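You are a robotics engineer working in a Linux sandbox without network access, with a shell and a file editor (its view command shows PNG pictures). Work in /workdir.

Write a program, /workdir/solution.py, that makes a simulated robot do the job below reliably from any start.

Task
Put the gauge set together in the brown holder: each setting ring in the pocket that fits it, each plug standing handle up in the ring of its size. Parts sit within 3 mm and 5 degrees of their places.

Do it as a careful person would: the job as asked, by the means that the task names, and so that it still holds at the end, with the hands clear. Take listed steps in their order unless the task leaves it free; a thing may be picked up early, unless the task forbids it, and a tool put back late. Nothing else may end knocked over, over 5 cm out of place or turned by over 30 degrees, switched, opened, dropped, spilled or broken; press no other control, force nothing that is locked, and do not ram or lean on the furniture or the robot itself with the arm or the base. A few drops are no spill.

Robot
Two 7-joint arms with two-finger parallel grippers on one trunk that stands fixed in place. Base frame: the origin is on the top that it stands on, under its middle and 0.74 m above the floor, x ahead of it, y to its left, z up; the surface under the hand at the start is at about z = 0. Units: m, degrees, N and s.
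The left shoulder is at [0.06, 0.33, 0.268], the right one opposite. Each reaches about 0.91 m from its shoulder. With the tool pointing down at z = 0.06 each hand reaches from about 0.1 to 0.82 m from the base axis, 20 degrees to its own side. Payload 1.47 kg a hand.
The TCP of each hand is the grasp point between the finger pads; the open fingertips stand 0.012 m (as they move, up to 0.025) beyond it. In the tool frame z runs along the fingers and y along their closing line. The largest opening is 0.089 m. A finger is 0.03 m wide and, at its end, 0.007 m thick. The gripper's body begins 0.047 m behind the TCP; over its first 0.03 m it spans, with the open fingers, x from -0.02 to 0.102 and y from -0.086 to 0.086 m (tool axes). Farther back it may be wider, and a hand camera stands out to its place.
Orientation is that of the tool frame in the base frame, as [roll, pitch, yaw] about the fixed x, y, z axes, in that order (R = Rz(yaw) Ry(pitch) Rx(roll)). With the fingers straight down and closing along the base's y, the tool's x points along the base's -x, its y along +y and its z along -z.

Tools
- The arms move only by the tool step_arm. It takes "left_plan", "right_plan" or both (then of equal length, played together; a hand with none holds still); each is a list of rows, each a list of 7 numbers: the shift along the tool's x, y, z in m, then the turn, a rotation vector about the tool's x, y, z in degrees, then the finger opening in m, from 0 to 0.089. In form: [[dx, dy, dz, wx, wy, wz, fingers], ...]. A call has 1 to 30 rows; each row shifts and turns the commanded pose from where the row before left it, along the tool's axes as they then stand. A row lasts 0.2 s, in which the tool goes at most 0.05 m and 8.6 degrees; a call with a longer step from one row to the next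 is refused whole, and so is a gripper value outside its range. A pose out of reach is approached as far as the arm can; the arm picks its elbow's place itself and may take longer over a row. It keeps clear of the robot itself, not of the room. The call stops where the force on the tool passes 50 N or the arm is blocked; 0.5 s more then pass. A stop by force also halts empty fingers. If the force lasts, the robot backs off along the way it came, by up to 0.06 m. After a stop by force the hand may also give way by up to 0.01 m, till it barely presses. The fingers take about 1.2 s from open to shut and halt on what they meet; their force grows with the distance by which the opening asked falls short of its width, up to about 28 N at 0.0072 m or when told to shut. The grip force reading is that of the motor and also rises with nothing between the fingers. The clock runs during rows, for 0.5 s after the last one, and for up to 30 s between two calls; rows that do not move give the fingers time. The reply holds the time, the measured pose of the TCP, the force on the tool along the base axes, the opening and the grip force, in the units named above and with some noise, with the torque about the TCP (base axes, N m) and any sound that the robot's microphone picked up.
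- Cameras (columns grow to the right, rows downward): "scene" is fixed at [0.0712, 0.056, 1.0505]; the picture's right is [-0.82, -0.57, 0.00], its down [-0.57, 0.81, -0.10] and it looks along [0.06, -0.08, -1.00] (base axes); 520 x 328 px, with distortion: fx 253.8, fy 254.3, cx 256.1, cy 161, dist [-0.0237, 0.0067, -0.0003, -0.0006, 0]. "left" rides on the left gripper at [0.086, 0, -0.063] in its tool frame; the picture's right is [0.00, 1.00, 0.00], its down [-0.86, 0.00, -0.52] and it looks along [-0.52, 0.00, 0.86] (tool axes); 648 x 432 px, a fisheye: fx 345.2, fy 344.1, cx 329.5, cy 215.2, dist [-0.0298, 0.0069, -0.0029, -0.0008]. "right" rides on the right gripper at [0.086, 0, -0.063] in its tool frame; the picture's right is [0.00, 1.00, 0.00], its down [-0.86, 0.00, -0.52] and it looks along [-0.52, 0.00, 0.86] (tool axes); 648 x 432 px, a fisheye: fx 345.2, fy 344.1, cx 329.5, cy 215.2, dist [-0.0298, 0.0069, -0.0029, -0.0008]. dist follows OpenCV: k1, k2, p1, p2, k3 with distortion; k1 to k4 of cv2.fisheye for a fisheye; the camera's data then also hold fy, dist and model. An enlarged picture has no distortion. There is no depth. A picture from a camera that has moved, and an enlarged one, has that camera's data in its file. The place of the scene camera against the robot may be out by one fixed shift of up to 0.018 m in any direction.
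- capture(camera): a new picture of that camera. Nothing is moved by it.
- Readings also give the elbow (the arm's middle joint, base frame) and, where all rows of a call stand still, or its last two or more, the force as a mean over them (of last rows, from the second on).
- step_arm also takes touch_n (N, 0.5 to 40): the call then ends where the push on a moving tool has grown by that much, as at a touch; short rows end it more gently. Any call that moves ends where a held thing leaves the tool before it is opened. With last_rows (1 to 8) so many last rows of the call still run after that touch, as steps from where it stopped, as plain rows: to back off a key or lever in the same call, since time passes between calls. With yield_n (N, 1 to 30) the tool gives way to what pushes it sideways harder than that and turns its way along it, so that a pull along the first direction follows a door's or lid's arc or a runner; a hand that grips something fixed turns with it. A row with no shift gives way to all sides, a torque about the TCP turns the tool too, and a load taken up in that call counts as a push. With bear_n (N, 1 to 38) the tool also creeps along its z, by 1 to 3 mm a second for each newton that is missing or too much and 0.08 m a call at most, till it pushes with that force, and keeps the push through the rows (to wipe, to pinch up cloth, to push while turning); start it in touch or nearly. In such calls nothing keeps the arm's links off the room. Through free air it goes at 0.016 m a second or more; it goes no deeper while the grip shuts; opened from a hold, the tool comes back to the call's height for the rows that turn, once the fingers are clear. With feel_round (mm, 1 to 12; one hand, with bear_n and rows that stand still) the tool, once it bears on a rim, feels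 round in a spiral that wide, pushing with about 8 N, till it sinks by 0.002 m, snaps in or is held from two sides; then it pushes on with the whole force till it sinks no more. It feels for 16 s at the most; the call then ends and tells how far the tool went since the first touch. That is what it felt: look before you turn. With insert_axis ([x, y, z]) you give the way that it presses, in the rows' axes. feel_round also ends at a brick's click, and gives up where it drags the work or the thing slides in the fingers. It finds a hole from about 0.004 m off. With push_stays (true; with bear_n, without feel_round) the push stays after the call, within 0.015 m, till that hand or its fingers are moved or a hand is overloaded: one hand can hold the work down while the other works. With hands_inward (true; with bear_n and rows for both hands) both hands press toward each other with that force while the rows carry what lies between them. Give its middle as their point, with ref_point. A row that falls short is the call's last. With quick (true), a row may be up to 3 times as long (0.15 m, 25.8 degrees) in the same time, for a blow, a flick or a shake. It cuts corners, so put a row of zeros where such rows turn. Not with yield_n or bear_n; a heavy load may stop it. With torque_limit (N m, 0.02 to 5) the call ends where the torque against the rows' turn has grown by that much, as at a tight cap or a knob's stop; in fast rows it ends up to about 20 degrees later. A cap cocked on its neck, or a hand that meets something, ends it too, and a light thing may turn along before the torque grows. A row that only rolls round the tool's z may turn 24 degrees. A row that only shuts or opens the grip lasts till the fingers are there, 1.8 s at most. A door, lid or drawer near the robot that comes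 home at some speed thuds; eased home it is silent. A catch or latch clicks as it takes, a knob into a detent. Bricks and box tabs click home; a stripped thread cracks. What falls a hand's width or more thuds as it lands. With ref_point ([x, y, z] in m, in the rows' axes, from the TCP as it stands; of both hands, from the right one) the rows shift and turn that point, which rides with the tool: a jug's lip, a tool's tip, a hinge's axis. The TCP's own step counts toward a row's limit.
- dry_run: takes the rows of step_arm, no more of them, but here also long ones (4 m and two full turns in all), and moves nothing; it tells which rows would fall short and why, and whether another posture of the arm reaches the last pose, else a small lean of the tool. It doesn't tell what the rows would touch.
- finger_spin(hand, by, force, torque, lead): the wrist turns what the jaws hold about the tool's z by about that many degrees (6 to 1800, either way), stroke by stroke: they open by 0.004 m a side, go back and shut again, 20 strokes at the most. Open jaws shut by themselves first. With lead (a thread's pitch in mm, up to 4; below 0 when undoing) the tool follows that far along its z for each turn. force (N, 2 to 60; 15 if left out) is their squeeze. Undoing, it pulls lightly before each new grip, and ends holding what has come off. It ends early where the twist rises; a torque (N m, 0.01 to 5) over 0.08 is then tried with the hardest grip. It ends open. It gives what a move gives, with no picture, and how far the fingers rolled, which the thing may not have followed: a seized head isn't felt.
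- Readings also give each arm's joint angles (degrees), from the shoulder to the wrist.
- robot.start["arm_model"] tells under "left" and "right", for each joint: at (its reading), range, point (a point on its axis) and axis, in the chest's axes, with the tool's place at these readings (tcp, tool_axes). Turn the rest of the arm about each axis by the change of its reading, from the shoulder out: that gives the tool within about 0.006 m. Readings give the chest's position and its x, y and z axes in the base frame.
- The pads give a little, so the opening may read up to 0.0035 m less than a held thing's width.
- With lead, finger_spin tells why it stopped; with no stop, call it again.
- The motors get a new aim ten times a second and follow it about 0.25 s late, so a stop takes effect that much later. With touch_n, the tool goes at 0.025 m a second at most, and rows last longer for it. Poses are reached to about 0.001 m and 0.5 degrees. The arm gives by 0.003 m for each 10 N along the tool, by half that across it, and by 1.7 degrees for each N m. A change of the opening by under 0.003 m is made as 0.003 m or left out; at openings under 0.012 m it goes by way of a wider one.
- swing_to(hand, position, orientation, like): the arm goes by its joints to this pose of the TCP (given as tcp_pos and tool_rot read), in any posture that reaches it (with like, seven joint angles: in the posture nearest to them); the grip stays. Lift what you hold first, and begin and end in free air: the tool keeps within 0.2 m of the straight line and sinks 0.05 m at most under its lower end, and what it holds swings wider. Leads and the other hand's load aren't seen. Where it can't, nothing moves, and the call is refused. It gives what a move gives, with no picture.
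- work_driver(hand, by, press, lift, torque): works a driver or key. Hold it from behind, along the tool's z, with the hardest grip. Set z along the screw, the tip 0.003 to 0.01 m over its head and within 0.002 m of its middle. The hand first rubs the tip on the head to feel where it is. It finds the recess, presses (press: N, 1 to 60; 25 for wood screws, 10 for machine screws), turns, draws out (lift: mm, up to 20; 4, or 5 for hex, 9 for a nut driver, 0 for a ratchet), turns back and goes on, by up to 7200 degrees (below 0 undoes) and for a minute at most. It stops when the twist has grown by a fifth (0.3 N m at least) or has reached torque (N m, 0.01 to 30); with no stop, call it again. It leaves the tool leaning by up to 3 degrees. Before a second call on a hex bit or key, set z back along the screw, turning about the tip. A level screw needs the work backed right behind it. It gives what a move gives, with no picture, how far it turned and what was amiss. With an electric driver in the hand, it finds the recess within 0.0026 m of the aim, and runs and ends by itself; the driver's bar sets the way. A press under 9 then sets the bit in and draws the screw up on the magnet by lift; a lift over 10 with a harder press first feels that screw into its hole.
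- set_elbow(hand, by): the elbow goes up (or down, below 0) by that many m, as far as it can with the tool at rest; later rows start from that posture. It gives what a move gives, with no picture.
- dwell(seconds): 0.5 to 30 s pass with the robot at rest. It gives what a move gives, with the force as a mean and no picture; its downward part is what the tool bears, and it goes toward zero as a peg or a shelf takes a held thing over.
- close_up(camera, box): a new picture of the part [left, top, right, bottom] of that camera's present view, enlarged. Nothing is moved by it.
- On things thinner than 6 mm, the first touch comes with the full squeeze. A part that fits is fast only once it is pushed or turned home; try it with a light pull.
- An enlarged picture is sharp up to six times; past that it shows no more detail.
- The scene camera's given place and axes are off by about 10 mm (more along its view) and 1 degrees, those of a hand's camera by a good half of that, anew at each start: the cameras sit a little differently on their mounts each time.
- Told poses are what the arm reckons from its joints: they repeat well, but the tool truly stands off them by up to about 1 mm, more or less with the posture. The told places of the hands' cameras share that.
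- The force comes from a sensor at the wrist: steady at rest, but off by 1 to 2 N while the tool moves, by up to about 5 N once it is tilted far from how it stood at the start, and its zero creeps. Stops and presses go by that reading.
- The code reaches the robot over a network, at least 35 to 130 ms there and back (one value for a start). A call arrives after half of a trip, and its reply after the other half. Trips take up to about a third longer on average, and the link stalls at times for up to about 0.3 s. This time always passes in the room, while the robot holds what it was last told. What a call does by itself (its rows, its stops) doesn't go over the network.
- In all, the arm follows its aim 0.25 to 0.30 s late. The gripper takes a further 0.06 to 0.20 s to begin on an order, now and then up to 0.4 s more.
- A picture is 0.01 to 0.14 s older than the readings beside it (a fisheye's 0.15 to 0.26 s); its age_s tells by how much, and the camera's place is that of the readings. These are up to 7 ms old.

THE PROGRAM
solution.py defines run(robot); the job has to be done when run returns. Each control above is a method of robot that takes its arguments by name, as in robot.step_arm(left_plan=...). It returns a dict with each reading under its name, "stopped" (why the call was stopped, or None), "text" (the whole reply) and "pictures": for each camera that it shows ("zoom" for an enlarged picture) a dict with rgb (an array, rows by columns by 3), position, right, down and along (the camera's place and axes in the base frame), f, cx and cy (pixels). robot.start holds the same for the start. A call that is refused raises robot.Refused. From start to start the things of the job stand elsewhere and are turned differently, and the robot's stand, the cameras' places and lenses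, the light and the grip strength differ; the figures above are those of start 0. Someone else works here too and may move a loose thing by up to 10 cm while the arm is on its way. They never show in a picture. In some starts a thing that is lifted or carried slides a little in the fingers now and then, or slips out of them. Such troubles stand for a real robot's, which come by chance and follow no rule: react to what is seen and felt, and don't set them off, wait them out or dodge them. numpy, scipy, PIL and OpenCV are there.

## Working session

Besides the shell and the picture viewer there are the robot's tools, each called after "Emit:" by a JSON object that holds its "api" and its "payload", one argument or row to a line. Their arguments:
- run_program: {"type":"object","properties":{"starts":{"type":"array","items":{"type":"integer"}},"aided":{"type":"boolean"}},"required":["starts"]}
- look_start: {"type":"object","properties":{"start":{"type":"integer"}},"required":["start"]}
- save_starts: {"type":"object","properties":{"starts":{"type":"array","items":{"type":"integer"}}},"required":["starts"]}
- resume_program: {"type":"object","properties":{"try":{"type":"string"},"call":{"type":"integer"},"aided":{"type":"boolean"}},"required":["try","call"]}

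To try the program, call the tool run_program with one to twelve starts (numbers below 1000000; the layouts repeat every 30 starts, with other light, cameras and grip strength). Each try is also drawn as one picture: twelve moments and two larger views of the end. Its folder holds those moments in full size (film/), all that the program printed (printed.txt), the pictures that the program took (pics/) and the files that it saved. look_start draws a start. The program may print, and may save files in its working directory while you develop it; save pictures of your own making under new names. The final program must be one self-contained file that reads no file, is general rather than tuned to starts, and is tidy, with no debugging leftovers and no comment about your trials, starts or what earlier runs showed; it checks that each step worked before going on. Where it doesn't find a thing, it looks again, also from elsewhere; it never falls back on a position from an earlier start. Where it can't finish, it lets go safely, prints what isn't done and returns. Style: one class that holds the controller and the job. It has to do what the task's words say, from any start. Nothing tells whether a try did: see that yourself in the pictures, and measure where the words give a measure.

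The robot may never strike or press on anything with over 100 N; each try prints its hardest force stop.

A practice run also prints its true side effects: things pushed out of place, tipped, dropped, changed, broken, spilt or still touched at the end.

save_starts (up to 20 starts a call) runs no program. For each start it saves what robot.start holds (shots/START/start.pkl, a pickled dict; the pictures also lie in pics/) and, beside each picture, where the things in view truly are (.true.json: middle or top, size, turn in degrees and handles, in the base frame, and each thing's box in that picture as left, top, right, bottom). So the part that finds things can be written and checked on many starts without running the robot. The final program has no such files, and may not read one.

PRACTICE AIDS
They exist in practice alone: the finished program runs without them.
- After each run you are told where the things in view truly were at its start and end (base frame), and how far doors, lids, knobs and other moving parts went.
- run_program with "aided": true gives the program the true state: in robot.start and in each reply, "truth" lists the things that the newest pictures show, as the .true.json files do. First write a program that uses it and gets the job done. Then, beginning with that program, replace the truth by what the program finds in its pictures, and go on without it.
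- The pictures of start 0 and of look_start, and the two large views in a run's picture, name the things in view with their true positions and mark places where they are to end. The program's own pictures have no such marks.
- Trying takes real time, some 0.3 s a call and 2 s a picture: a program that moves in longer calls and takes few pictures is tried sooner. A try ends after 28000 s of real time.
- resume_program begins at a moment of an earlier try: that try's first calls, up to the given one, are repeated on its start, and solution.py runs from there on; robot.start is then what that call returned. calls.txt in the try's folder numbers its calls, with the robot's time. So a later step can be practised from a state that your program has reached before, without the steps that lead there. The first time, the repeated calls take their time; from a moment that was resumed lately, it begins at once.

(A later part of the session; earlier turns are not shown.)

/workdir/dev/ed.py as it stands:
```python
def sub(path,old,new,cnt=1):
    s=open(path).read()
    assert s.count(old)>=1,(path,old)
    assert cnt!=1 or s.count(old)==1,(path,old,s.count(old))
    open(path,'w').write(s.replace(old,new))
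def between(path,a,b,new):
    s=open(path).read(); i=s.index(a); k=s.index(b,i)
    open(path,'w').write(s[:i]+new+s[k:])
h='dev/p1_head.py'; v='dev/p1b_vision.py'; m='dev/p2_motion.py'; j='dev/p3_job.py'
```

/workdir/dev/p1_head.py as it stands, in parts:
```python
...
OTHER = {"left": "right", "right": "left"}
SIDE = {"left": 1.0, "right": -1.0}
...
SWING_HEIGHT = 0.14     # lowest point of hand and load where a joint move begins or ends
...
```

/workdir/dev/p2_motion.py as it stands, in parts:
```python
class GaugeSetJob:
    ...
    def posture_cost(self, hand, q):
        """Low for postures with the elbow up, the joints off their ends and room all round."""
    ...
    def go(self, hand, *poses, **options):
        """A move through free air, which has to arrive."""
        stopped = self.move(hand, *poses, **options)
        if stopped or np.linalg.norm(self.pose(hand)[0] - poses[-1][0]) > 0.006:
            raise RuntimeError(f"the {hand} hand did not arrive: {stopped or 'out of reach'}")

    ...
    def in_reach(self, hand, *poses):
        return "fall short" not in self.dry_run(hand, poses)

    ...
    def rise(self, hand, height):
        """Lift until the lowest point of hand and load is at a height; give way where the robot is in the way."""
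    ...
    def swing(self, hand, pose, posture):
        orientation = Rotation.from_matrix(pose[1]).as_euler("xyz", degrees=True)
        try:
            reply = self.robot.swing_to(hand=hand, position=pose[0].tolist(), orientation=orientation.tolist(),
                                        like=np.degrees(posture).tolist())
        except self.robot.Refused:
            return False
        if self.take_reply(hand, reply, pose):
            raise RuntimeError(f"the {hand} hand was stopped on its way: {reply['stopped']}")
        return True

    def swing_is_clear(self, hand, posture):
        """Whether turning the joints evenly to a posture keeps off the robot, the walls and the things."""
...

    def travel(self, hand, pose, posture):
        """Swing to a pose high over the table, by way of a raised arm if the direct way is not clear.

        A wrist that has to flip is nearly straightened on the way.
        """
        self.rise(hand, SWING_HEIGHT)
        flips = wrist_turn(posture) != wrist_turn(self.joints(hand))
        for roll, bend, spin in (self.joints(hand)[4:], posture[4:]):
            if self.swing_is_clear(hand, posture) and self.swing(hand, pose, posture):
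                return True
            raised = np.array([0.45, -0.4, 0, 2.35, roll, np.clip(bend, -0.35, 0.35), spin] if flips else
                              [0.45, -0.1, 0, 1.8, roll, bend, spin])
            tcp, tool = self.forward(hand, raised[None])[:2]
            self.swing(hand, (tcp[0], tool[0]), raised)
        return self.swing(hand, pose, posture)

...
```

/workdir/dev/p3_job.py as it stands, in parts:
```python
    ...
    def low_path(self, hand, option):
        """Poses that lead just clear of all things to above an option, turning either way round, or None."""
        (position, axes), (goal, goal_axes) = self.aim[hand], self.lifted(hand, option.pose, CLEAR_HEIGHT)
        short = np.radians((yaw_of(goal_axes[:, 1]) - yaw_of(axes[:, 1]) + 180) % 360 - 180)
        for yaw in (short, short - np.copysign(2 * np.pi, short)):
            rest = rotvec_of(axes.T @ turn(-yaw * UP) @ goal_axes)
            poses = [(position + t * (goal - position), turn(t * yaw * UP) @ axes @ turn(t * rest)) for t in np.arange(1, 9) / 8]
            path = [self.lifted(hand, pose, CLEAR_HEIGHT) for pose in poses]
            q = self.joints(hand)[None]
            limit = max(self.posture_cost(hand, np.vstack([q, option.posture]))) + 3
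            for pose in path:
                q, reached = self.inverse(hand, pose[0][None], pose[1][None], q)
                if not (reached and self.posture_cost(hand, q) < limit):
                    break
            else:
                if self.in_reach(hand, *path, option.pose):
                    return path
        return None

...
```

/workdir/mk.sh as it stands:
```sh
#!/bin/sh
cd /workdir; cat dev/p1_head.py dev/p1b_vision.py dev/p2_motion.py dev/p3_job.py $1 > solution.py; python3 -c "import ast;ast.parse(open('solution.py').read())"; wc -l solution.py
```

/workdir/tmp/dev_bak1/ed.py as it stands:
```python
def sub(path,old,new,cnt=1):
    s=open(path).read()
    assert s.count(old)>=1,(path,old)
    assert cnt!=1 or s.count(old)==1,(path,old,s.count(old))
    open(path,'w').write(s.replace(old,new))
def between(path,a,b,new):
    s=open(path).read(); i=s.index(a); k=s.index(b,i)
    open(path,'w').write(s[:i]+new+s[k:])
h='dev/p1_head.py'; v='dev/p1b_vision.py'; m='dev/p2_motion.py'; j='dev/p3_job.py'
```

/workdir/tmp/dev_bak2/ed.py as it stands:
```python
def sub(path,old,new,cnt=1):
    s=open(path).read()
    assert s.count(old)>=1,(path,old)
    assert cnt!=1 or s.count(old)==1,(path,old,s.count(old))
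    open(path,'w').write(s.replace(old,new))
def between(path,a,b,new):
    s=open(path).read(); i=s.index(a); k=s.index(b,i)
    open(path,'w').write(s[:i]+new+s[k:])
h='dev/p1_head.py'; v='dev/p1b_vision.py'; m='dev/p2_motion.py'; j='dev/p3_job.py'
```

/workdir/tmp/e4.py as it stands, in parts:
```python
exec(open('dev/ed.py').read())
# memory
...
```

```bash
cd /workdir && cat tmp/t45.py; echo ------; cat tmp/t46.py; cat tr.sh tt.sh; cat tmp/slips.py; ls runs | tail -20; df -h /workdir | tail -1; free -m
```

```text
import os; os.environ['OMP_NUM_THREADS']='1'; os.environ['OPENBLAS_NUM_THREADS']='1'
import sys; sys.path.insert(0,'dev')
from lib import *
ns=build(); globals().update(ns)
import time
from multiprocessing import Pool
def things(s):
    T={}
    for c in ('scene','left','right'):
        for t in json.load(open(f'shots/{s}/pics/000_{c}.true.json'))['things']: T[(t['name'],tuple(t['centre']))]=t
    return list(T.values())
def one(s):
    st=pickle.load(open(f'shots/{s}/start.pkl','rb')); j=GaugeSetJob(Record(start=st,Refused=Exception)); T=things(s)
    tub=[t['centre'] for t in T if 'tub' in t['name']]
    if tub: tub=tub[0]
    else:
        k=min([t['centre'] for t in T if 'inner link' in t['name']],key=lambda c:c[1]); tub=[k[0]+0.21,k[1]-0.375]
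    j.pockets=np.array([[tub[0]-0.325,tub[1]-0.010-d] for d in (0,.055,.116,.183,.256)]); j.terrain[:]=0
    j.table.right=tub[1]-0.74; j.table.front=tub[0]+0.165
    for t in T:
        if 'ring' in t['name']: p=j.part('ring',int(np.argmin(abs(np.array(RING_DIAMETERS)-t['size'][0])))); p.pose=(np.array(t['centre'])-[0,0,.009],np.eye(3))
        if 'plug' in t['name']:
            k={(16,14):0,(17,14):1,(17,16):2,(20,20):3,(25,25):4}[tuple(round(x*1000) for x in t['size'][:2])]
            j.part('plug',k).pose=(np.array(t['centre'])-[0,0,.035],turn(np.radians(t['yaw'])*UP))
    out=[]; t0=time.time()
    for p in j.parts:
        if p.pose is None: out.append('?'); continue
        pl=j.plan_grasp(p)
        if not pl: out.append('NONE'); continue
        b=pl; pitch=np.degrees(np.arcsin(b.pose[1][2,0]))
        out.append(f"{b.hand[0]}{b.cost:.0f}{'' if b.direct else 'S'}{'' if abs(pitch)<1 else '(%d)'%round(pitch)}{'F' if abs(b.posture[4])>1.6 else ''}")
        h=b.hand; p.grasp=b; p.grip=j.seen_from(b.pose,p.pose); p.pose=None; j.load[h]=p; j.state=dict(j.state); j.state[h+'_width']=b.width
        up=j.lifted(h,b.pose,CLEAR_HEIGHT); q,_=j.inverse(h,up[0][None],up[1][None],b.posture[None]); j.state[h+'_joint angles']=np.degrees(q[0]); j.aim[h]=up
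        j.in_reach=lambda *a:True; res=[]; j.go=lambda h,*path,**k:res.append(round(sum(np.degrees(np.linalg.norm(rotvec_of(a[1].T@c[1]))) for a,c in zip((up,)+path,path)))); j.travel=lambda *a:res.append('SW') or True
        j.carry(h,j.seat(p)); out[-1]+=f':{res[0] if res else "X"}'; j.load[h]=None
        j.state[h+'_joint angles']=np.degrees(PARKED); p.pose=(j.seat(p),np.eye(3))
    return f"{s:2d} "+' '.join(f'{o:11s}' for o in out)+f' {time.time()-t0:.0f}s'
with Pool(2) as P:
    for r in P.imap(one,range(30)): print(r,flush=True)
------
import os; os.environ['OMP_NUM_THREADS']='1'; os.environ['OPENBLAS_NUM_THREADS']='1'
import sys; sys.path.insert(0,'dev')
from lib import *
ns=build(); globals().update(ns)
import time
from multiprocessing import Pool
def things(s):
    T={}
    for c in ('scene','left','right'):
        for t in json.load(open(f'shots/{s}/pics/000_{c}.true.json'))['things']: T[(t['name'],tuple(t['centre']))]=t
    return list(T.values())
def one(s):
    st=pickle.load(open(f'shots/{s}/start.pkl','rb')); j=GaugeSetJob(Record(start=st,Refused=Exception)); T=things(s)
    tub=[t['centre'] for t in T if 'tub' in t['name']]
    if tub: tub=tub[0]
    else:
        k=min([t['centre'] for t in T if 'inner link' in t['name']],key=lambda c:c[1]); tub=[k[0]+0.21,k[1]-0.375]
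    j.pockets=np.array([[tub[0]-0.325,tub[1]-0.010-d] for d in (0,.055,.116,.183,.256)]); j.terrain[:]=0
    j.table.right=tub[1]-0.74; j.table.front=tub[0]+0.165
    for t in T:
        if 'ring' in t['name']: p=j.part('ring',int(np.argmin(abs(np.array(RING_DIAMETERS)-t['size'][0])))); p.pose=(np.array(t['centre'])-[0,0,.009],np.eye(3))
        if 'plug' in t['name']:
            k={(16,14):0,(17,14):1,(17,16):2,(20,20):3,(25,25):4}[tuple(round(x*1000) for x in t['size'][:2])]
            j.part('plug',k).pose=(np.array(t['centre'])-[0,0,.035],turn(np.radians(t['yaw'])*UP))
    out=[]; t0=time.time()
    for p in j.parts:
        if p.pose is None: out.append('?'); continue
        pl=j.plan_grasp(p)
        if not pl: out.append('NONE'); continue
        b=pl; pitch=np.degrees(np.arcsin(b.pose[1][2,0]))
        out.append(f"{b.hand[0]}{b.cost:.0f}{'' if b.direct else 'S'}{'' if abs(pitch)<1 else '(%d)'%round(pitch)}{'F' if abs(b.posture[4])>1.6 else ''}")
        h=b.hand; p.grasp=b; p.grip=j.seen_from(b.pose,p.pose); p.pose=None; j.load[h]=p; j.state=dict(j.state); j.state[h+'_width']=b.width
        up=j.lifted(h,b.pose,CLEAR_HEIGHT); q,_=j.inverse(h,up[0][None],up[1][None],b.posture[None]); j.state[h+'_joint angles']=np.degrees(q[0]); j.aim[h]=up
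        j.in_reach=lambda *a:True; res=[]; j.go=lambda h,*path,**k:res.append(round(sum(np.degrees(np.linalg.norm(rotvec_of(a[1].T@c[1]))) for a,c in zip((up,)+path,path)))); j.travel=lambda *a:res.append('SW') or True
        log=[]; pc=j.posture_cost
        def spy(hh,q):
            c=pc(hh,q)
            if len(q)==1: log.append((c[0],q[0]))
            elif len(q)==2: log.append(('lim',c))
            return c
        j.posture_cost=spy; j.carry(h,j.seat(p)); del j.posture_cost
        if res[0]=='SW':
            print(s,j.name(p),np.round(up[0],2),np.round(np.degrees(q[0])),flush=True)
            k=[i for i,l in enumerate(log) if l[0]=='lim']
            for a,b2 in list(zip(k,k[1:]+[len(log)]))[:4:2]: print('    ',np.round(log[a][1],1),[round(l[0],1) for l in log[a+1:b2]],np.round(np.degrees(log[b2-1][1])),np.round(np.ravel(j.clearances(h,log[b2-1][1][None]))*1000) if b2-1>a else '',flush=True)
        out[-1]+=f':{res[0] if res else "X"}'; j.load[h]=None
        j.state[h+'_joint angles']=np.degrees(PARKED); p.pose=(j.seat(p),np.eye(3))
    return f"{s:2d} "+' '.join(f'{o:11s}' for o in out)+f' {time.time()-t0:.0f}s'
with Pool(2) as P:
    P.map(one,[3,4,10,14,20,26],1)
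#!/bin/sh
# tr.sh run from to
awk -v a=$2 -v b=$3 '$1>=a && $1<=b' runs/$1/trace.txt | sed 's/it found no way there; nothing moved//; s/the force on the tool changed by as much as was asked/TOUCH/; s/it sank and bears again, or is held from two sides/SANK/; s/ size \[[^]]*\]//' | cut -c1-${4:-230}
#!/bin/sh
# tt.sh run t_from t_to [cols]
awk -v a=$2 -v b=$3 '$2>=a && $2<=b' runs/$1/trace.txt | sed 's/it found no way there; nothing moved//; s/the force on the tool changed by as much as was asked/TOUCH/; s/it sank and bears again, or is held from two sides/SANK/; s/ size \[[^]]*\]//' | awk '!($3=="measure" && $1==last && ++n>2) {print} $1!=last{n=0} {last=$1}' | grep -v " evidence " | sed 's/  */ /g' | cut -c1-${4:-200}
import glob,re,sys
for f in sorted(glob.glob('runs/0*_start*/trace.txt')):
    if f[5:8]<sys.argv[1]: continue
    part=None; tp=None; L=open(f).read().split('\n'); out=[]; nc=ns=0
    for i,l in enumerate(L):
        w=l.split()
        if len(w)<3: continue
        if w[2]=='assemble': part=' '.join(w[4:])
        if 'pick ->' in l: tp=float(w[1]); npick=int(w[0])
        if 'left the tool' in l and w[2] in('step_arm','swing_to'):
            pos=re.search(r'\[([^]]*)\]',l).group(1)
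            nxt=next((x for x in L[i:] if 'inspect' in x),'')
            out.append(f"{part} {w[2][:5]} +{float(w[1])-tp:.1f}s at {[round(float(x)) for x in pos.split(',')]} -> {re.findall(r'\[[^]]*\]',nxt)[:1]}")
    if out: print(f[5:-10],' | '.join(out))
014_start26
015_start12
015_start7
016_start0
017_start12
017_start7
018_start12
018_start7
019_start35
019_start38
019_start39
019_start43
019_start44
019_start46
019_start47
019_start48
019_start49
019_start54
019_start58
019_start59
/dev/vda        252G   11G   71G  13% /
               total        used        free      shared  buff/cache   available
Mem:            3984         365        3370          13         480        3619
Swap:              0           0           0
```

```bash
cd /workdir && python3 - <<'E'
exec(open('dev/ed.py').read())
sub(j,"limit = max(self.posture_cost(hand, np.vstack([q, option.posture]))) + 3","limit = max(self.posture_cost(hand, np.vstack([q, option.posture]))) + 6")
E
time python3 tmp/t45.py 2>&1 | tail -31; grep -n "block\|REFUSED\|stopped" runs/019_start44/trace.txt | cut -c1-200 | head -60; cat runs/019_start44/printed.txt | head -30
```

```text
 0 r0:15       r0:30       r0:30       r2:105      l1:0        r2:48       r1:108      r0:33       r1:70       r5F:33      12s
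 1 l0:30       r1:15       l1:30       l1:60       r2:0        r2:76       r1:106      r1:91       r1:38       r1:4        11s
 2 r0:0        r0:30       r1:15       r1:15       r6(-15):75  r1:69       r1:69       r0:54       r0:5        r1:61       13s
 3 l5F:SW      l1:15       l0:15       l0:15       l3:30       r2:68       r1:113      r1:53       r3:59       l3(-15):26  15s
 4 r0:15       r1:15       l0:15       l7F:SW      l1:60       r2:82       r1:97       r1:82       r1:51       r5F:272     12s
 5 l0:45       l5F:45      l0:15       r5F:45      r5F:15      r2:75       r1:105      r2:45       r3(-15):74  r3(-15):14  13s
 6 l0:15       r0:30       l1:30       l1:15       r3:15       r2:77       r1:107      r0:77       r6(-15):15  r1:17       13s
 7 l0:15       l0:15       r1:15       l1:15       r2:30       r2:89       r1:119      r1:44       r1:32       r2:16       12s
 8 l0:15       r0:15       r1:90       l1:60       r7:30       r3:102      r1:72       r4:57       r1:16       r1:14       12s
 9 r0:15       r0:30       r1:45       l1:0        l1:75       r2:60       r1:105      r0:30       r1:28       r5F:34      12s
10 r0:15       r1:0        r1:30       l2:45       l4:15       r6(-15):223 r1:118      r5(-15):88  l1:1        r5F:21      15s
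11 l1:45       r1:15       l1:0        l0:30       r5F:30      r3:103      r1:118      r2:73       r3:50       r5F:30      12s
12 l1:45       l0:45       l0:15       l1:0        r4:60       r2:81       r1:111      r0:36       r1:15       r1:2        12s
13 l0:0        l0:15       l1:30       r6(-15):105 r2:60       r2:85       r1:115      r0:40       r1:53       r1:18       13s
14 l1:30       l0:60       l5F:SW      r1:90       l1:60       r2:73       r1:103      r0:43       r0:52       l0:18       12s
15 l1:45       l1:45       l13F:30     l1:75       l0:30       r4:63       r2:93       l1:3        r0:16       r0:17       13s
16 r5:30       r1:15       r0:30       l1:30       r2:30       r2:77       r1:107      r1:92       r1:34       r1:24       12s
17 l0:15       l0:15       l1:30       l1:30       r2:60       r2:52       r1:52       r1:37       r1:65       r3:51       12s
18 l0:15       l0:15       l1:30       l1:30       r2:30       r2:63       r1:93       r1:78       r1:26       r1:2        12s
19 l1:45       r2:105      l0:15       l0:45       l1:75       r3:80       r1:110      r1:50       r0:41       l0:9        12s
20 l0:0        r0:15       r0:30       l2:SW       l1:45       r2:74       r1:104      r0:44       r0:61       r2:54       13s
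21 r1:30       r1:15       r3:0        r4:60       r2:90       r2:67       r1:112      r1:37       r1:20       r1:5        13s
22 r1:30       r1:105      r1:15       r2:60       r2:30       r2:76       r1:76       r1:46       r2:31       r4:14       12s
23 l0:30       l0:30       r1:105      l0:15       r2:30       r2:71       r1:101      r0:41       r6(-15):17  r1:41       14s
24 r5F:15      r0:30       l1:0        l1:0        r2:0        r2:46       r0:76       r0:46       r1:61       r2:73       13s
25 l2:15       r1:75       r0:30       l0:30       r6(-15):30  r3:44       r1:104      r3:44       r0:40       r1:16       13s
26 r0:15       l1:90       l0:15       l5F:15      l7F:240     r2:59       r1:74       r0:44       l1:13       r4(-15):SW  14s
27 l0:15       r1:105      r1:30       l1:45       l1:30       r2:62       r1:107      r0:47       r1:22       r12(-30):17 15s
28 r1:15       l0:15       r0:30       l1:45       r2:30       r2:71       r1:101      r1:26       r1:30       r1:44       12s
29 r0:30       r1:30       r1:15       r6(-15):75  r2:30       r2:71       r1:71       r1:41       r2:50       r1:7        13s
126:251  338.4        REFUSED swing_to it found no way there; nothing moved [0.171 0.322 0.156] [ -12.  -72.    0.  174.    7.   91. -153.]
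127:253  343.6        REFUSED swing_to it found no way there; nothing moved [0.171 0.322 0.156] [ -12.  -72.    0.  174.    7.   91. -153.]
128:255  347.3        REFUSED swing_to it found no way there; nothing moved [0.171 0.322 0.156] [ -12.  -72.    0.  174.    7.   91. -153.]
129:256  347.3        REFUSED swing_to it found no way there; nothing moved [0.171 0.322 0.156] [ 50. -37. -44. 157. 166. -61.  62.]
130:258  349.7        REFUSED swing_to it found no way there; nothing moved [0.171 0.322 0.156] [ 50. -37. -44. 157. 166. -61.  62.]
131:260  356.0        REFUSED swing_to it found no way there; nothing moved [0.171 0.322 0.156] [ 50. -37. -44. 157. 166. -61.  62.]
132:261  356.0        REFUSED swing_to it found no way there; nothing moved [0.17  0.312 0.156] [  7. -70.  12. 173.   4.  90. 150.]
133:263  387.8        REFUSED swing_to it found no way there; nothing moved [0.17  0.312 0.156] [  7. -70.  12. 173.   4.  90. 150.]
134:265  391.8        REFUSED swing_to it found no way there; nothing moved [0.17  0.312 0.156] [  7. -70.  12. 173.   4.  90. 150.]
135:266  391.8        REFUSED swing_to it found no way there; nothing moved [0.171 0.322 0.156] [ -11.  -22.   -2.  157. -173.  -59.   23.]
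136:268  392.8        REFUSED swing_to it found no way there; nothing moved [0.171 0.322 0.156] [ -11.  -22.   -2.  157. -173.  -59.   23.]
137:270  397.2        REFUSED swing_to it found no way there; nothing moved [0.171 0.322 0.156] [ -11.  -22.   -2.  157. -173.  -59.   23.]
138:271  397.2        REFUSED swing_to it found no way there; nothing moved [0.185 0.309 0.152] [ -14.  -35.   14.  161. -170.  -54.  151.]
139:273  399.1        REFUSED swing_to it found no way there; nothing moved [0.185 0.309 0.152] [ -14.  -35.   14.  161. -170.  -54.  151.]
140:275  402.8        REFUSED swing_to it found no way there; nothing moved [0.185 0.309 0.152] [ -14.  -35.   14.  161. -170.  -54.  151.]
141:276  402.8        REFUSED swing_to it found no way there; nothing moved [0.187 0.317 0.152] [  31.  -36.  -15.  161.  169.  -54. -155.]
142:278  404.4        REFUSED swing_to it found no way there; nothing moved [0.187 0.317 0.152] [  31.  -36.  -15.  161.  169.  -54. -155.]
143:280  411.7        REFUSED swing_to it found no way there; nothing moved [0.187 0.317 0.152] [  31.  -36.  -15.  161.  169.  -54. -155.]
144:281  411.7        REFUSED swing_to it found no way there; nothing moved [0.187 0.317 0.152] [ -24.  -36.   17.  161. -167.  -55.  163.]
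145:283  412.9        REFUSED swing_to it found no way there; nothing moved [0.187 0.317 0.152] [ -24.  -36.   17.  161. -167.  -55.  163.]
146:285  420.4        REFUSED swing_to it found no way there; nothing moved [0.187 0.317 0.152] [ -24.  -36.   17.  161. -167.  -55.  163.]
147:286  420.4        REFUSED swing_to it found no way there; nothing moved [0.185 0.325 0.152] [  22.  -35.  -12.  161.  172.  -54. -143.]
148:288  421.6        REFUSED swing_to it found no way there; nothing moved [0.185 0.325 0.152] [  22.  -35.  -12.  161.  172.  -54. -143.]
149:290  428.8        REFUSED swing_to it found no way there; nothing moved [0.185 0.325 0.152] [  22.  -35.  -12.  161.  172.  -54. -143.]
162:302  452.5    swing_to right {} [230.3, 303.9, 159.2] F [8.2, -2.7, 2.2] w 0.0889 hand): the arm was blocked (arm near the other arm) [] (array([ 26.,  -6.,   0., 103.,   0.,  69.,  79.]), [76.1, 
163:302  452.5    !! the right hand was stopped on its way: stopped (left hand): the arm was blocked (arm near the other arm); the commanded pose is now the measured one
180:321  478.8    !! the left hand did not arrive: stopped in row 5 (left hand): the held thing left the tool; the commanded pose is now the measured one
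185:325  482.5      REFUSED swing_to it found no way there; nothing moved [0.193 0.31  0.228] [  -8.  -64.    0.  160.    8.   96. -147.]
197:330  489.6        REFUSED swing_to it found no way there; nothing moved [0.175 0.318 0.156] [ -11.  -70.    1.  174.    8.   90. -152.]
198:332  494.2        REFUSED swing_to it found no way there; nothing moved [0.175 0.318 0.156] [ -11.  -70.    1.  174.    8.   90. -152.]
199:334  495.3        REFUSED swing_to it found no way there; nothing moved [0.175 0.318 0.156] [ -11.  -70.    1.  174.    8.   90. -152.]
200:335  495.3        REFUSED swing_to it found no way there; nothing moved [0.175 0.318 0.156] [ -22.  -22.    8.  156. -169.  -60.   19.]
201:337  497.7        REFUSED swing_to it found no way there; nothing moved [0.175 0.318 0.156] [ -22.  -22.    8.  156. -169.  -60.   19.]
202:339  502.0        REFUSED swing_to it found no way there; nothing moved [0.175 0.318 0.156] [ -22.  -22.    8.  156. -169.  -60.   19.]
203:340  502.0        REFUSED swing_to it found no way there; nothing moved [0.175 0.318 0.156] [ 51. -36. -44. 156. 166. -61.  63.]
204:342  503.1        REFUSED swing_to it found no way there; nothing moved [0.175 0.318 0.156] [ 51. -36. -44. 156. 166. -61.  63.]
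205:344  510.4        REFUSED swing_to it found no way there; nothing moved [0.175 0.318 0.156] [ 51. -36. -44. 156. 166. -61.  63.]
206:345  510.4        REFUSED swing_to it found no way there; nothing moved [0.173 0.306 0.156] [ 29. -71.  -1. 174.  -8.  90. 150.]
207:347  511.4        REFUSED swing_to it found no way there; nothing moved [0.173 0.306 0.156] [ 29. -71.  -1. 174.  -8.  90. 150.]
208:349  515.6        REFUSED swing_to it found no way there; nothing moved [0.173 0.306 0.156] [ 29. -71.  -1. 174.  -8.  90. 150.]
209:350  515.6        REFUSED swing_to it found no way there; nothing moved [0.19  0.305 0.152] [ -13.  -34.   15.  160. -170.  -54.  153.]
210:352  516.9        REFUSED swing_to it found no way there; nothing moved [0.19  0.305 0.152] [ -13.  -34.   15.  160. -170.  -54.  153.]
211:354  520.9        REFUSED swing_to it found no way there; nothing moved [0.19  0.305 0.152] [ -13.  -34.   15.  160. -170.  -54.  153.]
228:370  556.6    REFUSED swing_to it found no way there; nothing moved [0.259 0.309 0.174] [-66. -76.  55. 154.  42. 103. -46.]
229:372  561.5    REFUSED swing_to it found no way there; nothing moved [0.259 0.309 0.174] [-66. -76.  55. 154.  42. 103. -46.]
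237:386  613.7    !! the left hand was stopped on its way: stopped (left hand): the held thing left the tool; the commanded pose is now the measured one
Trouble with the 16 mm ring: it is no longer where it was.
Trouble with the 16 mm ring: the right hand was stopped on its way: stopped (left hand): the arm was blocked (arm near the other arm); the commanded pose is now the measured one.
Trouble with the 16 mm ring: the left hand did not arrive: stopped in row 5 (left hand): the held thing left the tool; the commanded pose is now the measured one.
Trouble with the 16 mm ring: the left hand was stopped on its way: stopped (left hand): the held thing left the tool; the commanded pose is now the measured one.
Trouble with the 16 mm ring: it was not found.
Trouble with the 16 mm ring: it was not found.
Trouble with the 16 mm ring: it was not found.
Trouble with the 16 mm ring: it was not found.
Trouble with the 16 mm ring: it was not found.
Trouble with the 16 mm ring: it was not found.
Trouble with the 16 mm ring: it was not found.
Trouble with the 16 mm ring: it was not found.
Trouble with the 16 mm ring: it was not found.
Trouble with the 16 mm ring: it was not found.
Not in place: the 16 mm ring, the 16 mm plug.
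real	3m14.739s
user	6m15.500s
sys	0m2.784s
```

```bash
cd /workdir && ./tr.sh 019_start44 289 324 200 | grep -v "measure ring"
```

```text
290  428.8        REFUSED swing_to  [0.185 0.325 0.152] [  22.  -35.  -12.  161.  172.  -54. -143.]
299  443.1    plan_grasp -> left cost 12.6 direct True stands True w 0.044 open 0.070 aside 0.0 z [-0.26  0.   -0.97] q [ -85.  -27.   72.  138. -157.  -68.  150.]
302  452.5    swing_to right {} [230.3, 303.9, 159.2] F [8.2, -2.7, 2.2] w 0.0889 hand): the arm was blocked (arm near the other arm) [] (array([ 26.,  -6.,   0., 103.,   0.,  69.,  79.]), [76.1, 41.1
302  452.5    !! the right hand was stopped on its way: stopped (left hand): the arm was blocked (arm near the other arm); the commanded pose is now the measured one
302  452.5  recover 
302  452.5  recover 
302  452.5  assemble the 16 mm ring
302  452.5    plan_grasp -> left cost 18.5 direct True stands True w 0.044 open 0.070 aside 0.0 z [-0.22  0.13 -0.97] q [ 103.  -30.  -71.  139.  152.  -70. -158.]
310  473.1    step_arm left {'touch_n': 4} [169.6, 314.7, 34.0] F [-0.7, -0.3, 0.7] w 0.07  [] 
312  474.6    step_arm left {'touch_n': 4} [168.7, 315.5, 34.1] F [-1.0, -0.7, 0.4] w 0.07  [] 
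313  476.5    pick -> left cost 18.5 direct True q [ 119.  -25.  -88.  164.  141.  -40. -141.] w 0.0437 grip [2.1, 0.0, 34.7]
314  476.5    dry left hand would fall short: row 1, 2, 3 (row 1: the arm would meet the robot's body; short by 0.019 m and 0.0 degrees; another posture of the arm reaches the last pose)
315  476.5    dry left hand would fall short: row 1, 2, 3 (row 1: the arm would meet the robot's body; short by 0.019 m and 0.0 degrees; another posture of the arm reaches the last pose)
316  476.5    dry left hand would fall short: row 1, 2, 3 (row 1: the arm would meet the robot's body; short by 0.019 m and 0.0 degrees; another posture of the arm reaches the last pose)
317  476.5    dry left hand would fall short: row 1 (row 1: the arm would meet the robot's body; short by 0.019 m and 0.0 degrees; another posture of the arm reaches the last pose)
318  476.5    dry left hand would fall short: row 1 (row 1: the arm would meet the robot's body; short by 0.019 m and 0.0 degrees; another posture of the arm reaches the last pose)
319  476.5    dry left hand would fall short: row 2, 3 (row 2: the arm would meet the robot's body; short by 0.037 m and 0.0 degrees; another posture of the arm reaches the last pose)
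321  478.8    step_arm left {} [192.4, 301.9, 122.6] F [-0.6, -0.8, 0.5] w 0.014  5 (left hand): the held thing left the tool [] 
321  478.8    !! the left hand did not arrive: stopped in row 5 (left hand): the held thing left the tool; the commanded pose is now the measured one
321  478.8  recover 
321  478.8  recover 
322  480.8  assemble the 16 mm ring
322  480.8    search [0.18640473 0.30522157 0.08853716]
```

```bash
cd /workdir && python3 - <<'E'
exec(open('dev/ed.py').read())
sub(m,'''        A wrist that has to flip is nearly straightened on the way.
        """
        self.rise(hand, SWING_HEIGHT)
''','''        A hand near the other arm comes out to the front first. A wrist that has to flip is nearly
        straightened on the way.
        """
        self.rise(hand, SWING_HEIGHT)
        position, axes = self.aim[hand]
        if np.linalg.norm((position - self.arms[OTHER[hand]].points[0])[:2]) < 0.27:
            front = (np.r_[0.36, 0.0, position[2]], axes)
            if self.in_reach(hand, front):
                self.go(hand, front)
''')
E
./mk.sh dev/trace.py
```

```text
1635 solution.py
```

```bash
cd /workdir && python3 - <<'E'
exec(open('dev/ed.py').read())
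sub(m,'''        A hand near the other arm comes out to the front first. A wrist that has to flip is nearly
        straightened on the way.
        """
        self.rise(hand, SWING_HEIGHT)
        position, axes = self.aim[hand]
        if np.linalg.norm((position - self.arms[OTHER[hand]].points[0])[:2]) < 0.27:
            front = (np.r_[0.36, 0.0, position[2]], axes)
            if self.in_reach(hand, front):
                self.go(hand, front)
''','''        A wrist that has to flip is nearly straightened on the way.
        """
        self.rise(hand, SWING_HEIGHT)
''')
sub(m,'''                return True
            raised = np.array(''','''                return True
            self.leave_other_arm(hand)
            raised = np.array(''')
sub(m,'''    def travel(self, hand, pose, posture):''','''    def leave_other_arm(self, hand):
        """Draw a hand that is close to the other arm out to the front."""
        position, axes = self.aim[hand]
        front = (np.r_[0.36, 0.05 * SIDE[OTHER[hand]], position[2]], axes)
        if np.linalg.norm((position - self.arms[OTHER[hand]].points[0])[:2]) < 0.22 and self.in_reach(hand, front):
            self.go(hand, front)

    def travel(self, hand, pose, posture):''')
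E
./mk.sh dev/trace.py; grep -h "calibrate" runs/019_start*/trace.txt | grep left | cut -c1-220
```

```text
1637 solution.py
103  118.4  calibrate -> left [2.2, 3.1, -4.9] [ 0.18 -0.37 -0.21] [[226.0, -86.2], [226.0, -141.1], [226.0, -202.2], [226.2, -269.3], [226.3, -342.8]] 0.715 -0.810
100  109.8  calibrate -> left [-7.0, 0.7, -5.8] [-0.18  0.33 -0.21] [[275.0, -35.9], [275.2, -90.9], [275.2, -152.0], [275.2, -219.2], [275.4, -292.4]] 0.765 -0.765
100  110.5  calibrate -> left [-0.9, -4.1, 1.7] [-0.99  0.02 -0.14] [[224.4, 13.7], [224.5, -41.2], [224.5, -102.2], [224.5, -169.2], [224.7, -242.3]] 0.720 -0.715
100  104.2  calibrate -> left [-1.7, -0.6, 1.9] [-0.06 -0.3   0.71] [[274.2, -36.4], [274.1, -91.2], [273.9, -152.2], [273.7, -219.1], [273.7, -292.1]] 0.775 -0.775
100  109.0  calibrate -> left [1.7, -5.6, 7.9] [-0.17  0.33 -0.09] [[275.5, 64.1], [275.5, 9.1], [275.3, -51.8], [275.3, -118.9], [275.8, -191.1]] 0.770 -0.665
100  109.3  calibrate -> left [0.8, 3.8, -9.8] [ 0.27  0.19 -0.01] [[274.5, -36.4], [274.4, -91.3], [274.2, -152.4], [274.0, -219.4], [273.9, -292.3]] 0.770 -0.765
100  108.7  calibrate -> left [-0.3, -5.6, -0.2] [0.35 0.24 0.34] [[275.3, -35.9], [275.3, -90.9], [275.2, -151.8], [275.2, -218.9], [275.4, -290.7]] 0.765 -0.765
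100  106.5  calibrate -> left [-4.9, -0.0, 6.0] [-0.53  0.07  0.13] [[275.2, -36.5], [275.1, -91.6], [275.0, -152.6], [274.8, -219.7], [274.7, -293.0]] 0.790 -0.780
100  104.7  calibrate -> left [2.9, -1.2, 1.5] [ 0.04 -0.34 -0.51] [[274.8, 63.2], [274.9, 8.3], [274.8, -52.7], [275.0, -119.8], [275.2, -192.8]] 0.760 -0.665
100  105.7  calibrate -> left [0.7, -2.7, -0.3] [-0.1  -0.25  0.23] [[275.6, -36.2], [275.5, -91.1], [275.3, -152.1], [275.3, -219.0], [275.2, -292.0]] 0.765 -0.765
100  114.1  calibrate -> left [-1.9, -0.5, 6.4] [-0.28 -0.52 -0.17] [[274.4, -35.2], [274.5, -90.2], [274.4, -151.1], [274.4, -218.1], [274.6, -291.2]] 0.770 -0.780
100  108.6  calibrate -> left [6.1, -2.4, 3.5] [-0.42 -0.09 -0.73] [[274.1, -135.9], [274.1, -190.8], [274.0, -251.8], [273.9, -318.8], [274.7, -393.0]] 0.770 -0.875
```

Emit:
{"api": "run_program", "payload": {
  "starts": [5,8,13,18,28,14,9,29],
  "aided": true
}}

```text
start 5: the program ran to its end; ended at 633 s after 477 calls; force stops 0; side effects: none; picture: runs/020_start5/film.png
truly, at the start (base frame, m): setting ring middle [0.427, 0.221, 0.009], turned 169.0 degrees; setting plug middle [0.348, -0.451, 0.043], turned -90.0 degrees; setting ring middle [0.047, 0.158, 0.009], turned -174.0 degrees; setting plug middle [0.347, -0.551, 0.043], turned -90.0 degrees; setting ring middle [0.338, -0.065, 0.009], turned -14.0 degrees; setting plug middle [0.348, -0.405, 0.043], turned -90.0 degrees; setting ring middle [0.274, 0.119, 0.009], turned 127.0 degrees; setting plug middle [0.251, -0.562, 0.035], turned -119.0 degrees; setting ring middle [0.37, -0.147, 0.009], turned -77.0 degrees; setting plug middle [0.275, -0.463, 0.035], turned 46.0 degrees; inner link middle [0.34, 0.3, 0.015],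 turned -94.0 degrees; inner link middle [0.41, 0.36, 0.015], turned -88.0 degrees; outer plate middle [0.265, 0.299, 0.022], turned -90.0 degrees; outer plate middle [0.205, 0.299, 0.022], turned -90.0 degrees; inner link middle [0.34, 0.42, 0.015], turned -87.0 degrees; stock tub middle [0.55, -0.075, 0.03], turned -87.0 degrees
truly, at the end (base frame, m): setting ring middle [0.225, -0.086, 0.021], turned 147.0 degrees; setting plug middle [0.225, -0.086, 0.047], turned 15.0 degrees; setting ring middle [0.225, -0.141, 0.021], turned -129.0 degrees; setting plug middle [0.226, -0.141, 0.047], turned 15.0 degrees; setting ring middle [0.226, -0.202, 0.021], turned -30.0 degrees; setting plug middle [0.226, -0.202, 0.047], turned -45.0 degrees; setting ring middle [0.226, -0.269, 0.021], turned 51.0 degrees; setting plug middle [0.226, -0.269, 0.047], turned -105.0 degrees; setting ring middle [0.225, -0.341, 0.021], turned -117.0 degrees; setting plug middle [0.225, -0.341, 0.047], turned 59.0 degrees
All rings and plugs are in place.

start 8: the program ran to its end; ended at 633 s after 460 calls; force stops 0; side effects: none; picture: runs/020_start8/film.png
truly, at the start (base frame, m): setting ring middle [0.493, 0.026, 0.009], turned -7.0 degrees; setting plug middle [0.263, -0.451, 0.043], turned -57.0 degrees; setting ring middle [0.457, -0.194, 0.009], turned -80.0 degrees; setting plug middle [0.318, -0.534, 0.043], turned -57.0 degrees; setting ring middle [0.102, 0.042, 0.009], turned -115.0 degrees; setting plug middle [0.238, -0.412, 0.043], turned -57.0 degrees; setting ring middle [0.361, 0.175, 0.009], turned -94.0 degrees; setting plug middle [0.555, -0.215, 0.035], turned 179.0 degrees; setting ring middle [0.261, 0.073, 0.009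], turned -104.0 degrees; setting plug middle [0.338, -0.287, 0.035], turned -14.0 degrees; outer plate middle [0.315, 0.349, 0.022], turned -90.0 degrees; inner link middle [0.39, 0.35, 0.015], turned -94.0 degrees; outer plate middle [0.255, 0.349, 0.022], turned -90.0 degrees; stock tub middle [0.6, -0.025, 0.03], turned -87.0 degrees; plate rest middle [0.285, 0.405, 0.01], turned -90.0 degrees; inner link middle [0.46, 0.41, 0.015], turned -88.0 degrees
truly, at the end (base frame, m): setting ring middle [0.275, -0.036, 0.021], turned 1.0 degrees; setting plug middle [0.275, -0.036, 0.047], turned -1.0 degrees; setting ring middle [0.275, -0.091, 0.021], turned -50.0 degrees; setting plug middle [0.275, -0.091, 0.047], turned -15.0 degrees; setting ring middle [0.275, -0.151, 0.021], turned 169.0 degrees; setting plug middle [0.275, -0.151, 0.047], turned -59.0 degrees; setting ring middle [0.275, -0.218, 0.021], turned -155.0 degrees; setting plug middle [0.275, -0.218, 0.047], turned -165.0 degrees; setting ring middle [0.275, -0.292, 0.021], turned -134.0 degrees; setting plug middle [0.275, -0.292, 0.047], turned -15.0 degrees
All rings and plugs are in place.

start 13: the program ran to its end; ended at 631 s after 464 calls; force stops 0; side effects: none; picture: runs/020_start13/film.png
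truly, at the start (base frame, m): setting ring middle [0.375, -0.058, 0.009], turned -83.0 degrees; setting plug middle [0.373, -0.406, 0.043], turned -100.0 degrees; setting ring middle [0.403, -0.152, 0.009], turned 80.0 degrees; setting plug middle [0.356, -0.505, 0.043], turned -100.0 degrees; setting ring middle [0.331, 0.077, 0.009], turned -3.0 degrees; setting plug middle [0.381, -0.361, 0.043], turned -100.0 degrees; setting ring middle [0.129, 0.215, 0.009], turned -3.0 degrees; setting plug middle [0.493, -0.497, 0.035], turned -173.0 degrees; setting ring middle [0.112, 0.06, 0.009], turned 24.0 degrees; setting plug middle [0.475, -0.281, 0.035], turned -138.0 degrees; inner link middle [0.39, 0.35, 0.015], turned -94.0 degrees; outer plate middle [0.315, 0.349, 0.022], turned -90.0 degrees; stock tub middle [0.6, -0.025, 0.03], turned -87.0 degrees; inner link middle [0.46, 0.41, 0.015], turned -88.0 degrees; outer plate middle [0.255, 0.349, 0.022], turned -90.0 degrees; gauge stand middle [0.364, -0.455, 0.012], turned -100.0 degrees
truly, at the end (base frame, m): setting ring middle [0.275, -0.036, 0.021], turned -66.0 degrees; setting plug middle [0.275, -0.036, 0.047], turned -16.0 degrees; setting ring middle [0.275, -0.091, 0.021], turned 116.0 degrees; setting plug middle [0.275, -0.091, 0.047], turned -75.0 degrees; setting ring middle [0.275, -0.152, 0.021], turned -18.0 degrees; setting plug middle [0.275, -0.151, 0.047], turned -61.0 degrees; setting ring middle [0.275, -0.219, 0.021], turned -33.0 degrees; setting plug middle [0.275, -0.219, 0.047], turned -105.0 degrees; setting ring middle [0.275, -0.292, 0.021], turned -36.0 degrees; setting plug middle [0.275, -0.292, 0.047], turned -136.0 degrees; outer plate middle [0.315, 0.349, 0.022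], turned -90.0 degrees
All rings and plugs are in place.

start 18: the program ran to its end; ended at 580 s after 460 calls; force stops 0; side effects: none; picture: runs/020_start18/film.png
truly, at the start (base frame, m): setting ring middle [0.36, 0.082, 0.009], turned -46.0 degrees; setting plug middle [0.302, -0.453, 0.043], turned -78.0 degrees; setting ring middle [0.393, -0.169, 0.009], turned 144.0 degrees; setting plug middle [0.323, -0.551, 0.043], turned -78.0 degrees; setting ring middle [0.117, -0.046, 0.009], turned 2.0 degrees; setting plug middle [0.292, -0.408, 0.043], turned -78.0 degrees; setting ring middle [0.481, 0.055, 0.009], turned 90.0 degrees; setting plug middle [0.55, -0.387, 0.035], turned -56.0 degrees; setting ring middle [0.456, -0.08, 0.009], turned 126.0 degrees; setting plug middle [0.436, -0.292, 0.035], turned 2.0 degrees; outer plate middle [0.315, 0.349, 0.022], turned -90.0 degrees; inner link middle [0.39, 0.35, 0.015], turned -94.0 degrees; stock tub middle [0.6, -0.025, 0.03], turned -87.0 degrees; gauge stand middle [0.312, -0.502, 0.012], turned -78.0 degrees; outer plate middle [0.255, 0.349, 0.022], turned -90.0 degrees; inner link middle [0.46, 0.41, 0.015], turned -88.0 degrees
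truly, at the end (base frame, m): setting ring middle [0.275, -0.036, 0.021], turned -40.0 degrees; setting plug middle [0.275, -0.036, 0.047], turned -16.0 degrees; setting ring middle [0.275, -0.09, 0.021], turned 129.0 degrees; setting plug middle [0.275, -0.09, 0.047], turned -15.0 degrees; setting ring middle [0.275, -0.153, 0.021], turned -18.0 degrees; setting plug middle [0.275, -0.152, 0.047], turned -14.0 degrees; setting ring middle [0.276, -0.219, 0.021], turned 59.0 degrees; setting plug middle [0.276, -0.219, 0.047], turned -30.0 degrees; setting ring middle [0.275, -0.291, 0.021], turned 142.0 degrees; setting plug middle [0.275, -0.291, 0.047], turned 15.0 degrees
All rings and plugs are in place.

start 28: the program ran to its end; ended at 646 s after 463 calls; force stops 0; side effects: none; picture: runs/020_start28/film.png
truly, at the start (base frame, m): setting ring middle [0.275, 0.221, 0.009], turned -87.0 degrees; setting plug middle [0.504, -0.366, 0.043], turned -86.0 degrees; setting ring middle [0.457, -0.015, 0.009], turned 153.0 degrees; setting plug middle [0.51, -0.466, 0.043], turned -86.0 degrees; setting ring middle [0.417, -0.211, 0.009], turned -42.0 degrees; setting plug middle [0.501, -0.32, 0.043], turned -86.0 degrees; setting ring middle [0.545, 0.144, 0.009], turned -172.0 degrees; setting plug middle [0.324, -0.434, 0.035], turned -120.0 degrees; setting ring middle [0.22, 0.143, 0.009], turned 43.0 degrees; setting plug middle [0.38, -0.553, 0.035], turned 91.0 degrees; inner link middle [0.39, 0.35, 0.015], turned -94.0 degrees; outer plate middle [0.315, 0.349, 0.022], turned -90.0 degrees; stock tub middle [0.6, -0.025, 0.03], turned -87.0 degrees; outer plate middle [0.255, 0.349, 0.022], turned -90.0 degrees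; inner link middle [0.46, 0.41, 0.015], turned -88.0 degrees; plate rest middle [0.285, 0.405, 0.01], turned -90.0 degrees
truly, at the end (base frame, m): setting ring middle [0.276, -0.036, 0.021], turned -102.0 degrees; setting plug middle [0.276, -0.036, 0.047], turned -30.0 degrees; setting ring middle [0.276, -0.091, 0.021], turned 108.0 degrees; setting plug middle [0.276, -0.091, 0.047], turned -45.0 degrees; setting ring middle [0.274, -0.152, 0.021], turned -50.0 degrees; setting plug middle [0.274, -0.152, 0.047], turned -60.0 degrees; setting ring middle [0.275, -0.218, 0.021], turned 152.0 degrees; setting plug middle [0.275, -0.218, 0.047], turned -58.0 degrees; setting ring middle [0.275, -0.293, 0.021], turned 21.0 degrees; setting plug middle [0.275, -0.293, 0.047], turned 138.0 degrees
Trouble with the 16 mm plug: the right hand did not arrive: out of reach.
All rings and plugs are in place.

start 14: the program ran to its end; ended at 622 s after 489 calls; force stops 0; side effects: none; picture: runs/020_start14/film.png
truly, at the start (base frame, m): setting ring middle [0.385, 0.31, 0.009], turned -55.0 degrees; setting plug middle [0.321, -0.377, 0.043], turned -88.0 degrees; setting ring middle [0.326, 0.286, 0.009], turned -87.0 degrees; setting plug middle [0.324, -0.477, 0.043], turned -88.0 degrees; setting ring middle [0.234, 0.315, 0.009], turned 96.0 degrees; setting plug middle [0.32, -0.331, 0.043], turned -88.0 degrees; setting ring middle [0.154, 0.165, 0.009], turned -80.0 degrees; setting plug middle [0.522, -0.244, 0.035], turned -97.0 degrees; setting ring middle [0.362, 0.186, 0.009], turned 3.0 degrees; setting plug middle [0.394, -0.105, 0.035], turned 63.0 degrees; inner link middle [0.46, 0.51, 0.015], turned -88.0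 degrees; inner link middle [0.39, 0.45, 0.015], turned -94.0 degrees; outer plate middle [0.315, 0.449, 0.022], turned -90.0 degrees; inner link middle [0.39, 0.57, 0.015], turned -87.0 degrees; outer plate middle [0.315, 0.561, 0.022], turned -90.0 degrees; stock tub middle [0.6, 0.075, 0.03], turned -87.0 degrees
truly, at the end (base frame, m): setting ring middle [0.275, 0.064, 0.021], turned -102.0 degrees; setting plug middle [0.275, 0.064, 0.047], turned -15.0 degrees; setting ring middle [0.275, 0.009, 0.021], turned -128.0 degrees; setting plug middle [0.276, 0.009, 0.047], turned 16.0 degrees; setting ring middle [0.274, -0.052, 0.021], turned 66.0 degrees; setting plug middle [0.274, -0.052, 0.047], turned -45.0 degrees; setting ring middle [0.274, -0.118, 0.021], turned -90.0 degrees; setting plug middle [0.274, -0.118, 0.047], turned -60.0 degrees; setting ring middle [0.275, -0.192, 0.021], turned -58.0 degrees; setting plug middle [0.275, -0.192, 0.047], turned 46.0 degrees
Trouble with the 8 mm ring: the left hand did not arrive: stopped in row 6 (left hand): the held thing left the tool; the commanded pose is now the measured one.
All rings and plugs are in place.

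start 9: the program ran to its end; ended at 637 s after 489 calls; force stops 0; side effects: none; picture: runs/020_start9/film.png
truly, at the start (base frame, m): setting ring middle [0.21, 0.162, 0.009], turned 175.0 degrees; setting plug middle [0.323, -0.316, 0.043], turned -90.0 degrees; setting ring middle [0.37, -0.083, 0.009], turned 26.0 degrees; setting plug middle [0.322, -0.415, 0.043], turned -90.0 degrees; setting ring middle [0.454, -0.229, 0.009], turned -157.0 degrees; setting plug middle [0.323, -0.269, 0.043], turned -90.0 degrees; setting ring middle [0.337, 0.092, 0.009], turned 161.0 degrees; setting plug middle [0.451, -0.319, 0.035], turned 77.0 degrees; setting ring middle [0.409, 0.216, 0.009], turned -42.0 degrees; setting plug middle [0.23, -0.441, 0.035], turned -169.0 degrees; inner link middle [0.34, 0.4, 0.015], turned -94.0 degrees; inner link middle [0.41, 0.46, 0.015], turned -88.0 degrees; outer plate middle [0.265, 0.399, 0.022], turned -90.0 degrees; stock tub middle [0.55, 0.025, 0.03], turned -87.0 degrees; gauge stand middle [0.323, -0.365, 0.012], turned -90.0 degrees; inner link middle [0.34, 0.52, 0.015], turned -87.0 degrees
truly, at the end (base frame, m): setting ring middle [0.225, 0.014, 0.021], turned -173.0 degrees; setting plug middle [0.225, 0.014, 0.047], turned -30.0 degrees; setting ring middle [0.225, -0.041, 0.021], turned 56.0 degrees; setting plug middle [0.225, -0.041, 0.047], turned -15.0 degrees; setting ring middle [0.225, -0.102, 0.021], turned -125.0 degrees; setting plug middle [0.225, -0.102, 0.047], turned -60.0 degrees; setting ring middle [0.225, -0.168, 0.021], turned 135.0 degrees; setting plug middle [0.225, -0.168, 0.047], turned 105.0 degrees; setting ring middle [0.225, -0.242, 0.021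], turned -101.0 degrees; setting plug middle [0.225, -0.242, 0.047], turned -135.0 degrees
Trouble with the 8 mm ring: the right hand did not arrive: stopped in row 6 (right hand): the held thing left the tool; the commanded pose is now the measured one.
All rings and plugs are in place.

start 29: the program ran to its end; ended at 768 s after 562 calls; force stops 0; side effects: none; picture: runs/020_start29/film.png
truly, at the start (base frame, m): setting ring middle [0.19, 0.076, 0.009], turned 164.0 degrees; setting plug middle [0.508, -0.504, 0.043], turned -101.0 degrees; setting ring middle [0.393, -0.261, 0.009], turned -33.0 degrees; setting plug middle [0.489, -0.602, 0.043], turned -101.0 degrees; setting ring middle [0.483, -0.206, 0.009], turned 95.0 degrees; setting plug middle [0.517, -0.459, 0.043], turned -101.0 degrees; setting ring middle [0.125, 0.166, 0.009], turned -98.0 degrees; setting plug middle [0.3, -0.586, 0.035], turned 115.0 degrees; setting ring middle [0.373, 0.079, 0.009], turned -11.0 degrees; setting plug middle [0.406, -0.394, 0.035], turned 23.0 degrees; outer plate middle [0.315, 0.249, 0.022], turned -90.0 degrees; inner link middle [0.39, 0.25, 0.015], turned -94.0 degrees; outer plate middle [0.255, 0.249, 0.022], turned -90.0 degrees; stock tub middle [0.6, -0.125, 0.03], turned -87.0 degrees; inner link middle [0.46, 0.31, 0.015], turned -88.0 degrees; plate rest middle [0.285, 0.305, 0.01], turned -90.0 degrees
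truly, at the end (base frame, m): setting ring middle [0.275, -0.136, 0.021], turned 114.0 degrees; setting plug middle [0.275, -0.136, 0.047], turned -165.0 degrees; setting ring middle [0.275, -0.191, 0.021], turned 8.0 degrees; setting plug middle [0.275, -0.191, 0.047], turned -30.0 degrees; setting ring middle [0.275, -0.252, 0.021], turned 35.0 degrees; setting plug middle [0.275, -0.252, 0.047], turned -45.0 degrees; setting ring middle [0.275, -0.319, 0.021], turned -140.0 degrees; setting plug middle [0.275, -0.319, 0.047], turned 164.0 degrees; setting ring middle [0.275, -0.391, 0.021], turned -89.0 degrees; setting plug middle [0.276, -0.391, 0.047], turned 31.0 degrees
Trouble with the 16 mm ring: it is no longer where it was.
Trouble with the 25 mm ring: the right hand did not arrive: stopped in row 5 (right hand): the held thing left the tool; the commanded pose is now the measured one.
Trouble with the 8 mm plug: the right hand did not arrive: stopped in row 19 (right hand): the held thing left the tool; the commanded pose is now the measured one.
All rings and plugs are in place.
```

```bash
cd /workdir; tail -qn1 runs/020_start*/trace.txt; python3 tmp/slips.py 020; grep -n '!!' runs/020_start28/trace.txt; grep -c "low_path -> True" runs/020_start*/trace.txt; grep -c "carry ->" runs/020_start*/trace.txt; grep -h "low_path -> False" runs/020_start*/trace.txt | wc -l
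```

```text
464  630.5  real 692.953694820404 cpu 93.918534501 rss 288
489  622.2  real 671.0620722770691 cpu 94.745640472 rss 286
460  580.3  real 650.9703776836395 cpu 86.091108302 rss 297
463  645.6  real 695.9836876392365 cpu 85.723090699 rss 287
562  767.6  real 804.8033564090729 cpu 112.357873355 rss 289
477  632.8  real 676.6866538524628 cpu 89.030094081 rss 300
460  633.1  real 669.4827854633331 cpu 80.748362573 rss 293
489  637.0  real 691.6145553588867 cpu 93.899467929 rss 287
020_start14 8 mm ring step_ +1.7s at [385, 309, 128] -> ['[382.3, 319.2, 18.0]']
020_start29 25 mm ring step_ +1.6s at [375, 78, 109] -> ['[373.0, 76.9, 23.3]'] | 8 mm plug step_ +6.4s at [326, -217, 159] -> ['[376.4, -160.9, 9.0]']
020_start9 8 mm ring step_ +1.6s at [210, 163, 127] -> ['[210.7, 163.9, 18.0]']
202:380  520.8    !! the right hand did not arrive: out of reach
runs/020_start13/trace.txt:10
runs/020_start14/trace.txt:9
runs/020_start18/trace.txt:10
runs/020_start28/trace.txt:10
runs/020_start29/trace.txt:11
runs/020_start5/trace.txt:9
runs/020_start8/trace.txt:10
runs/020_start9/trace.txt:10
runs/020_start13/trace.txt:10
runs/020_start14/trace.txt:10
runs/020_start18/trace.txt:10
runs/020_start28/trace.txt:10
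runs/020_start29/trace.txt:10
runs/020_start5/trace.txt:10
runs/020_start8/trace.txt:10
runs/020_start9/trace.txt:10
22
```

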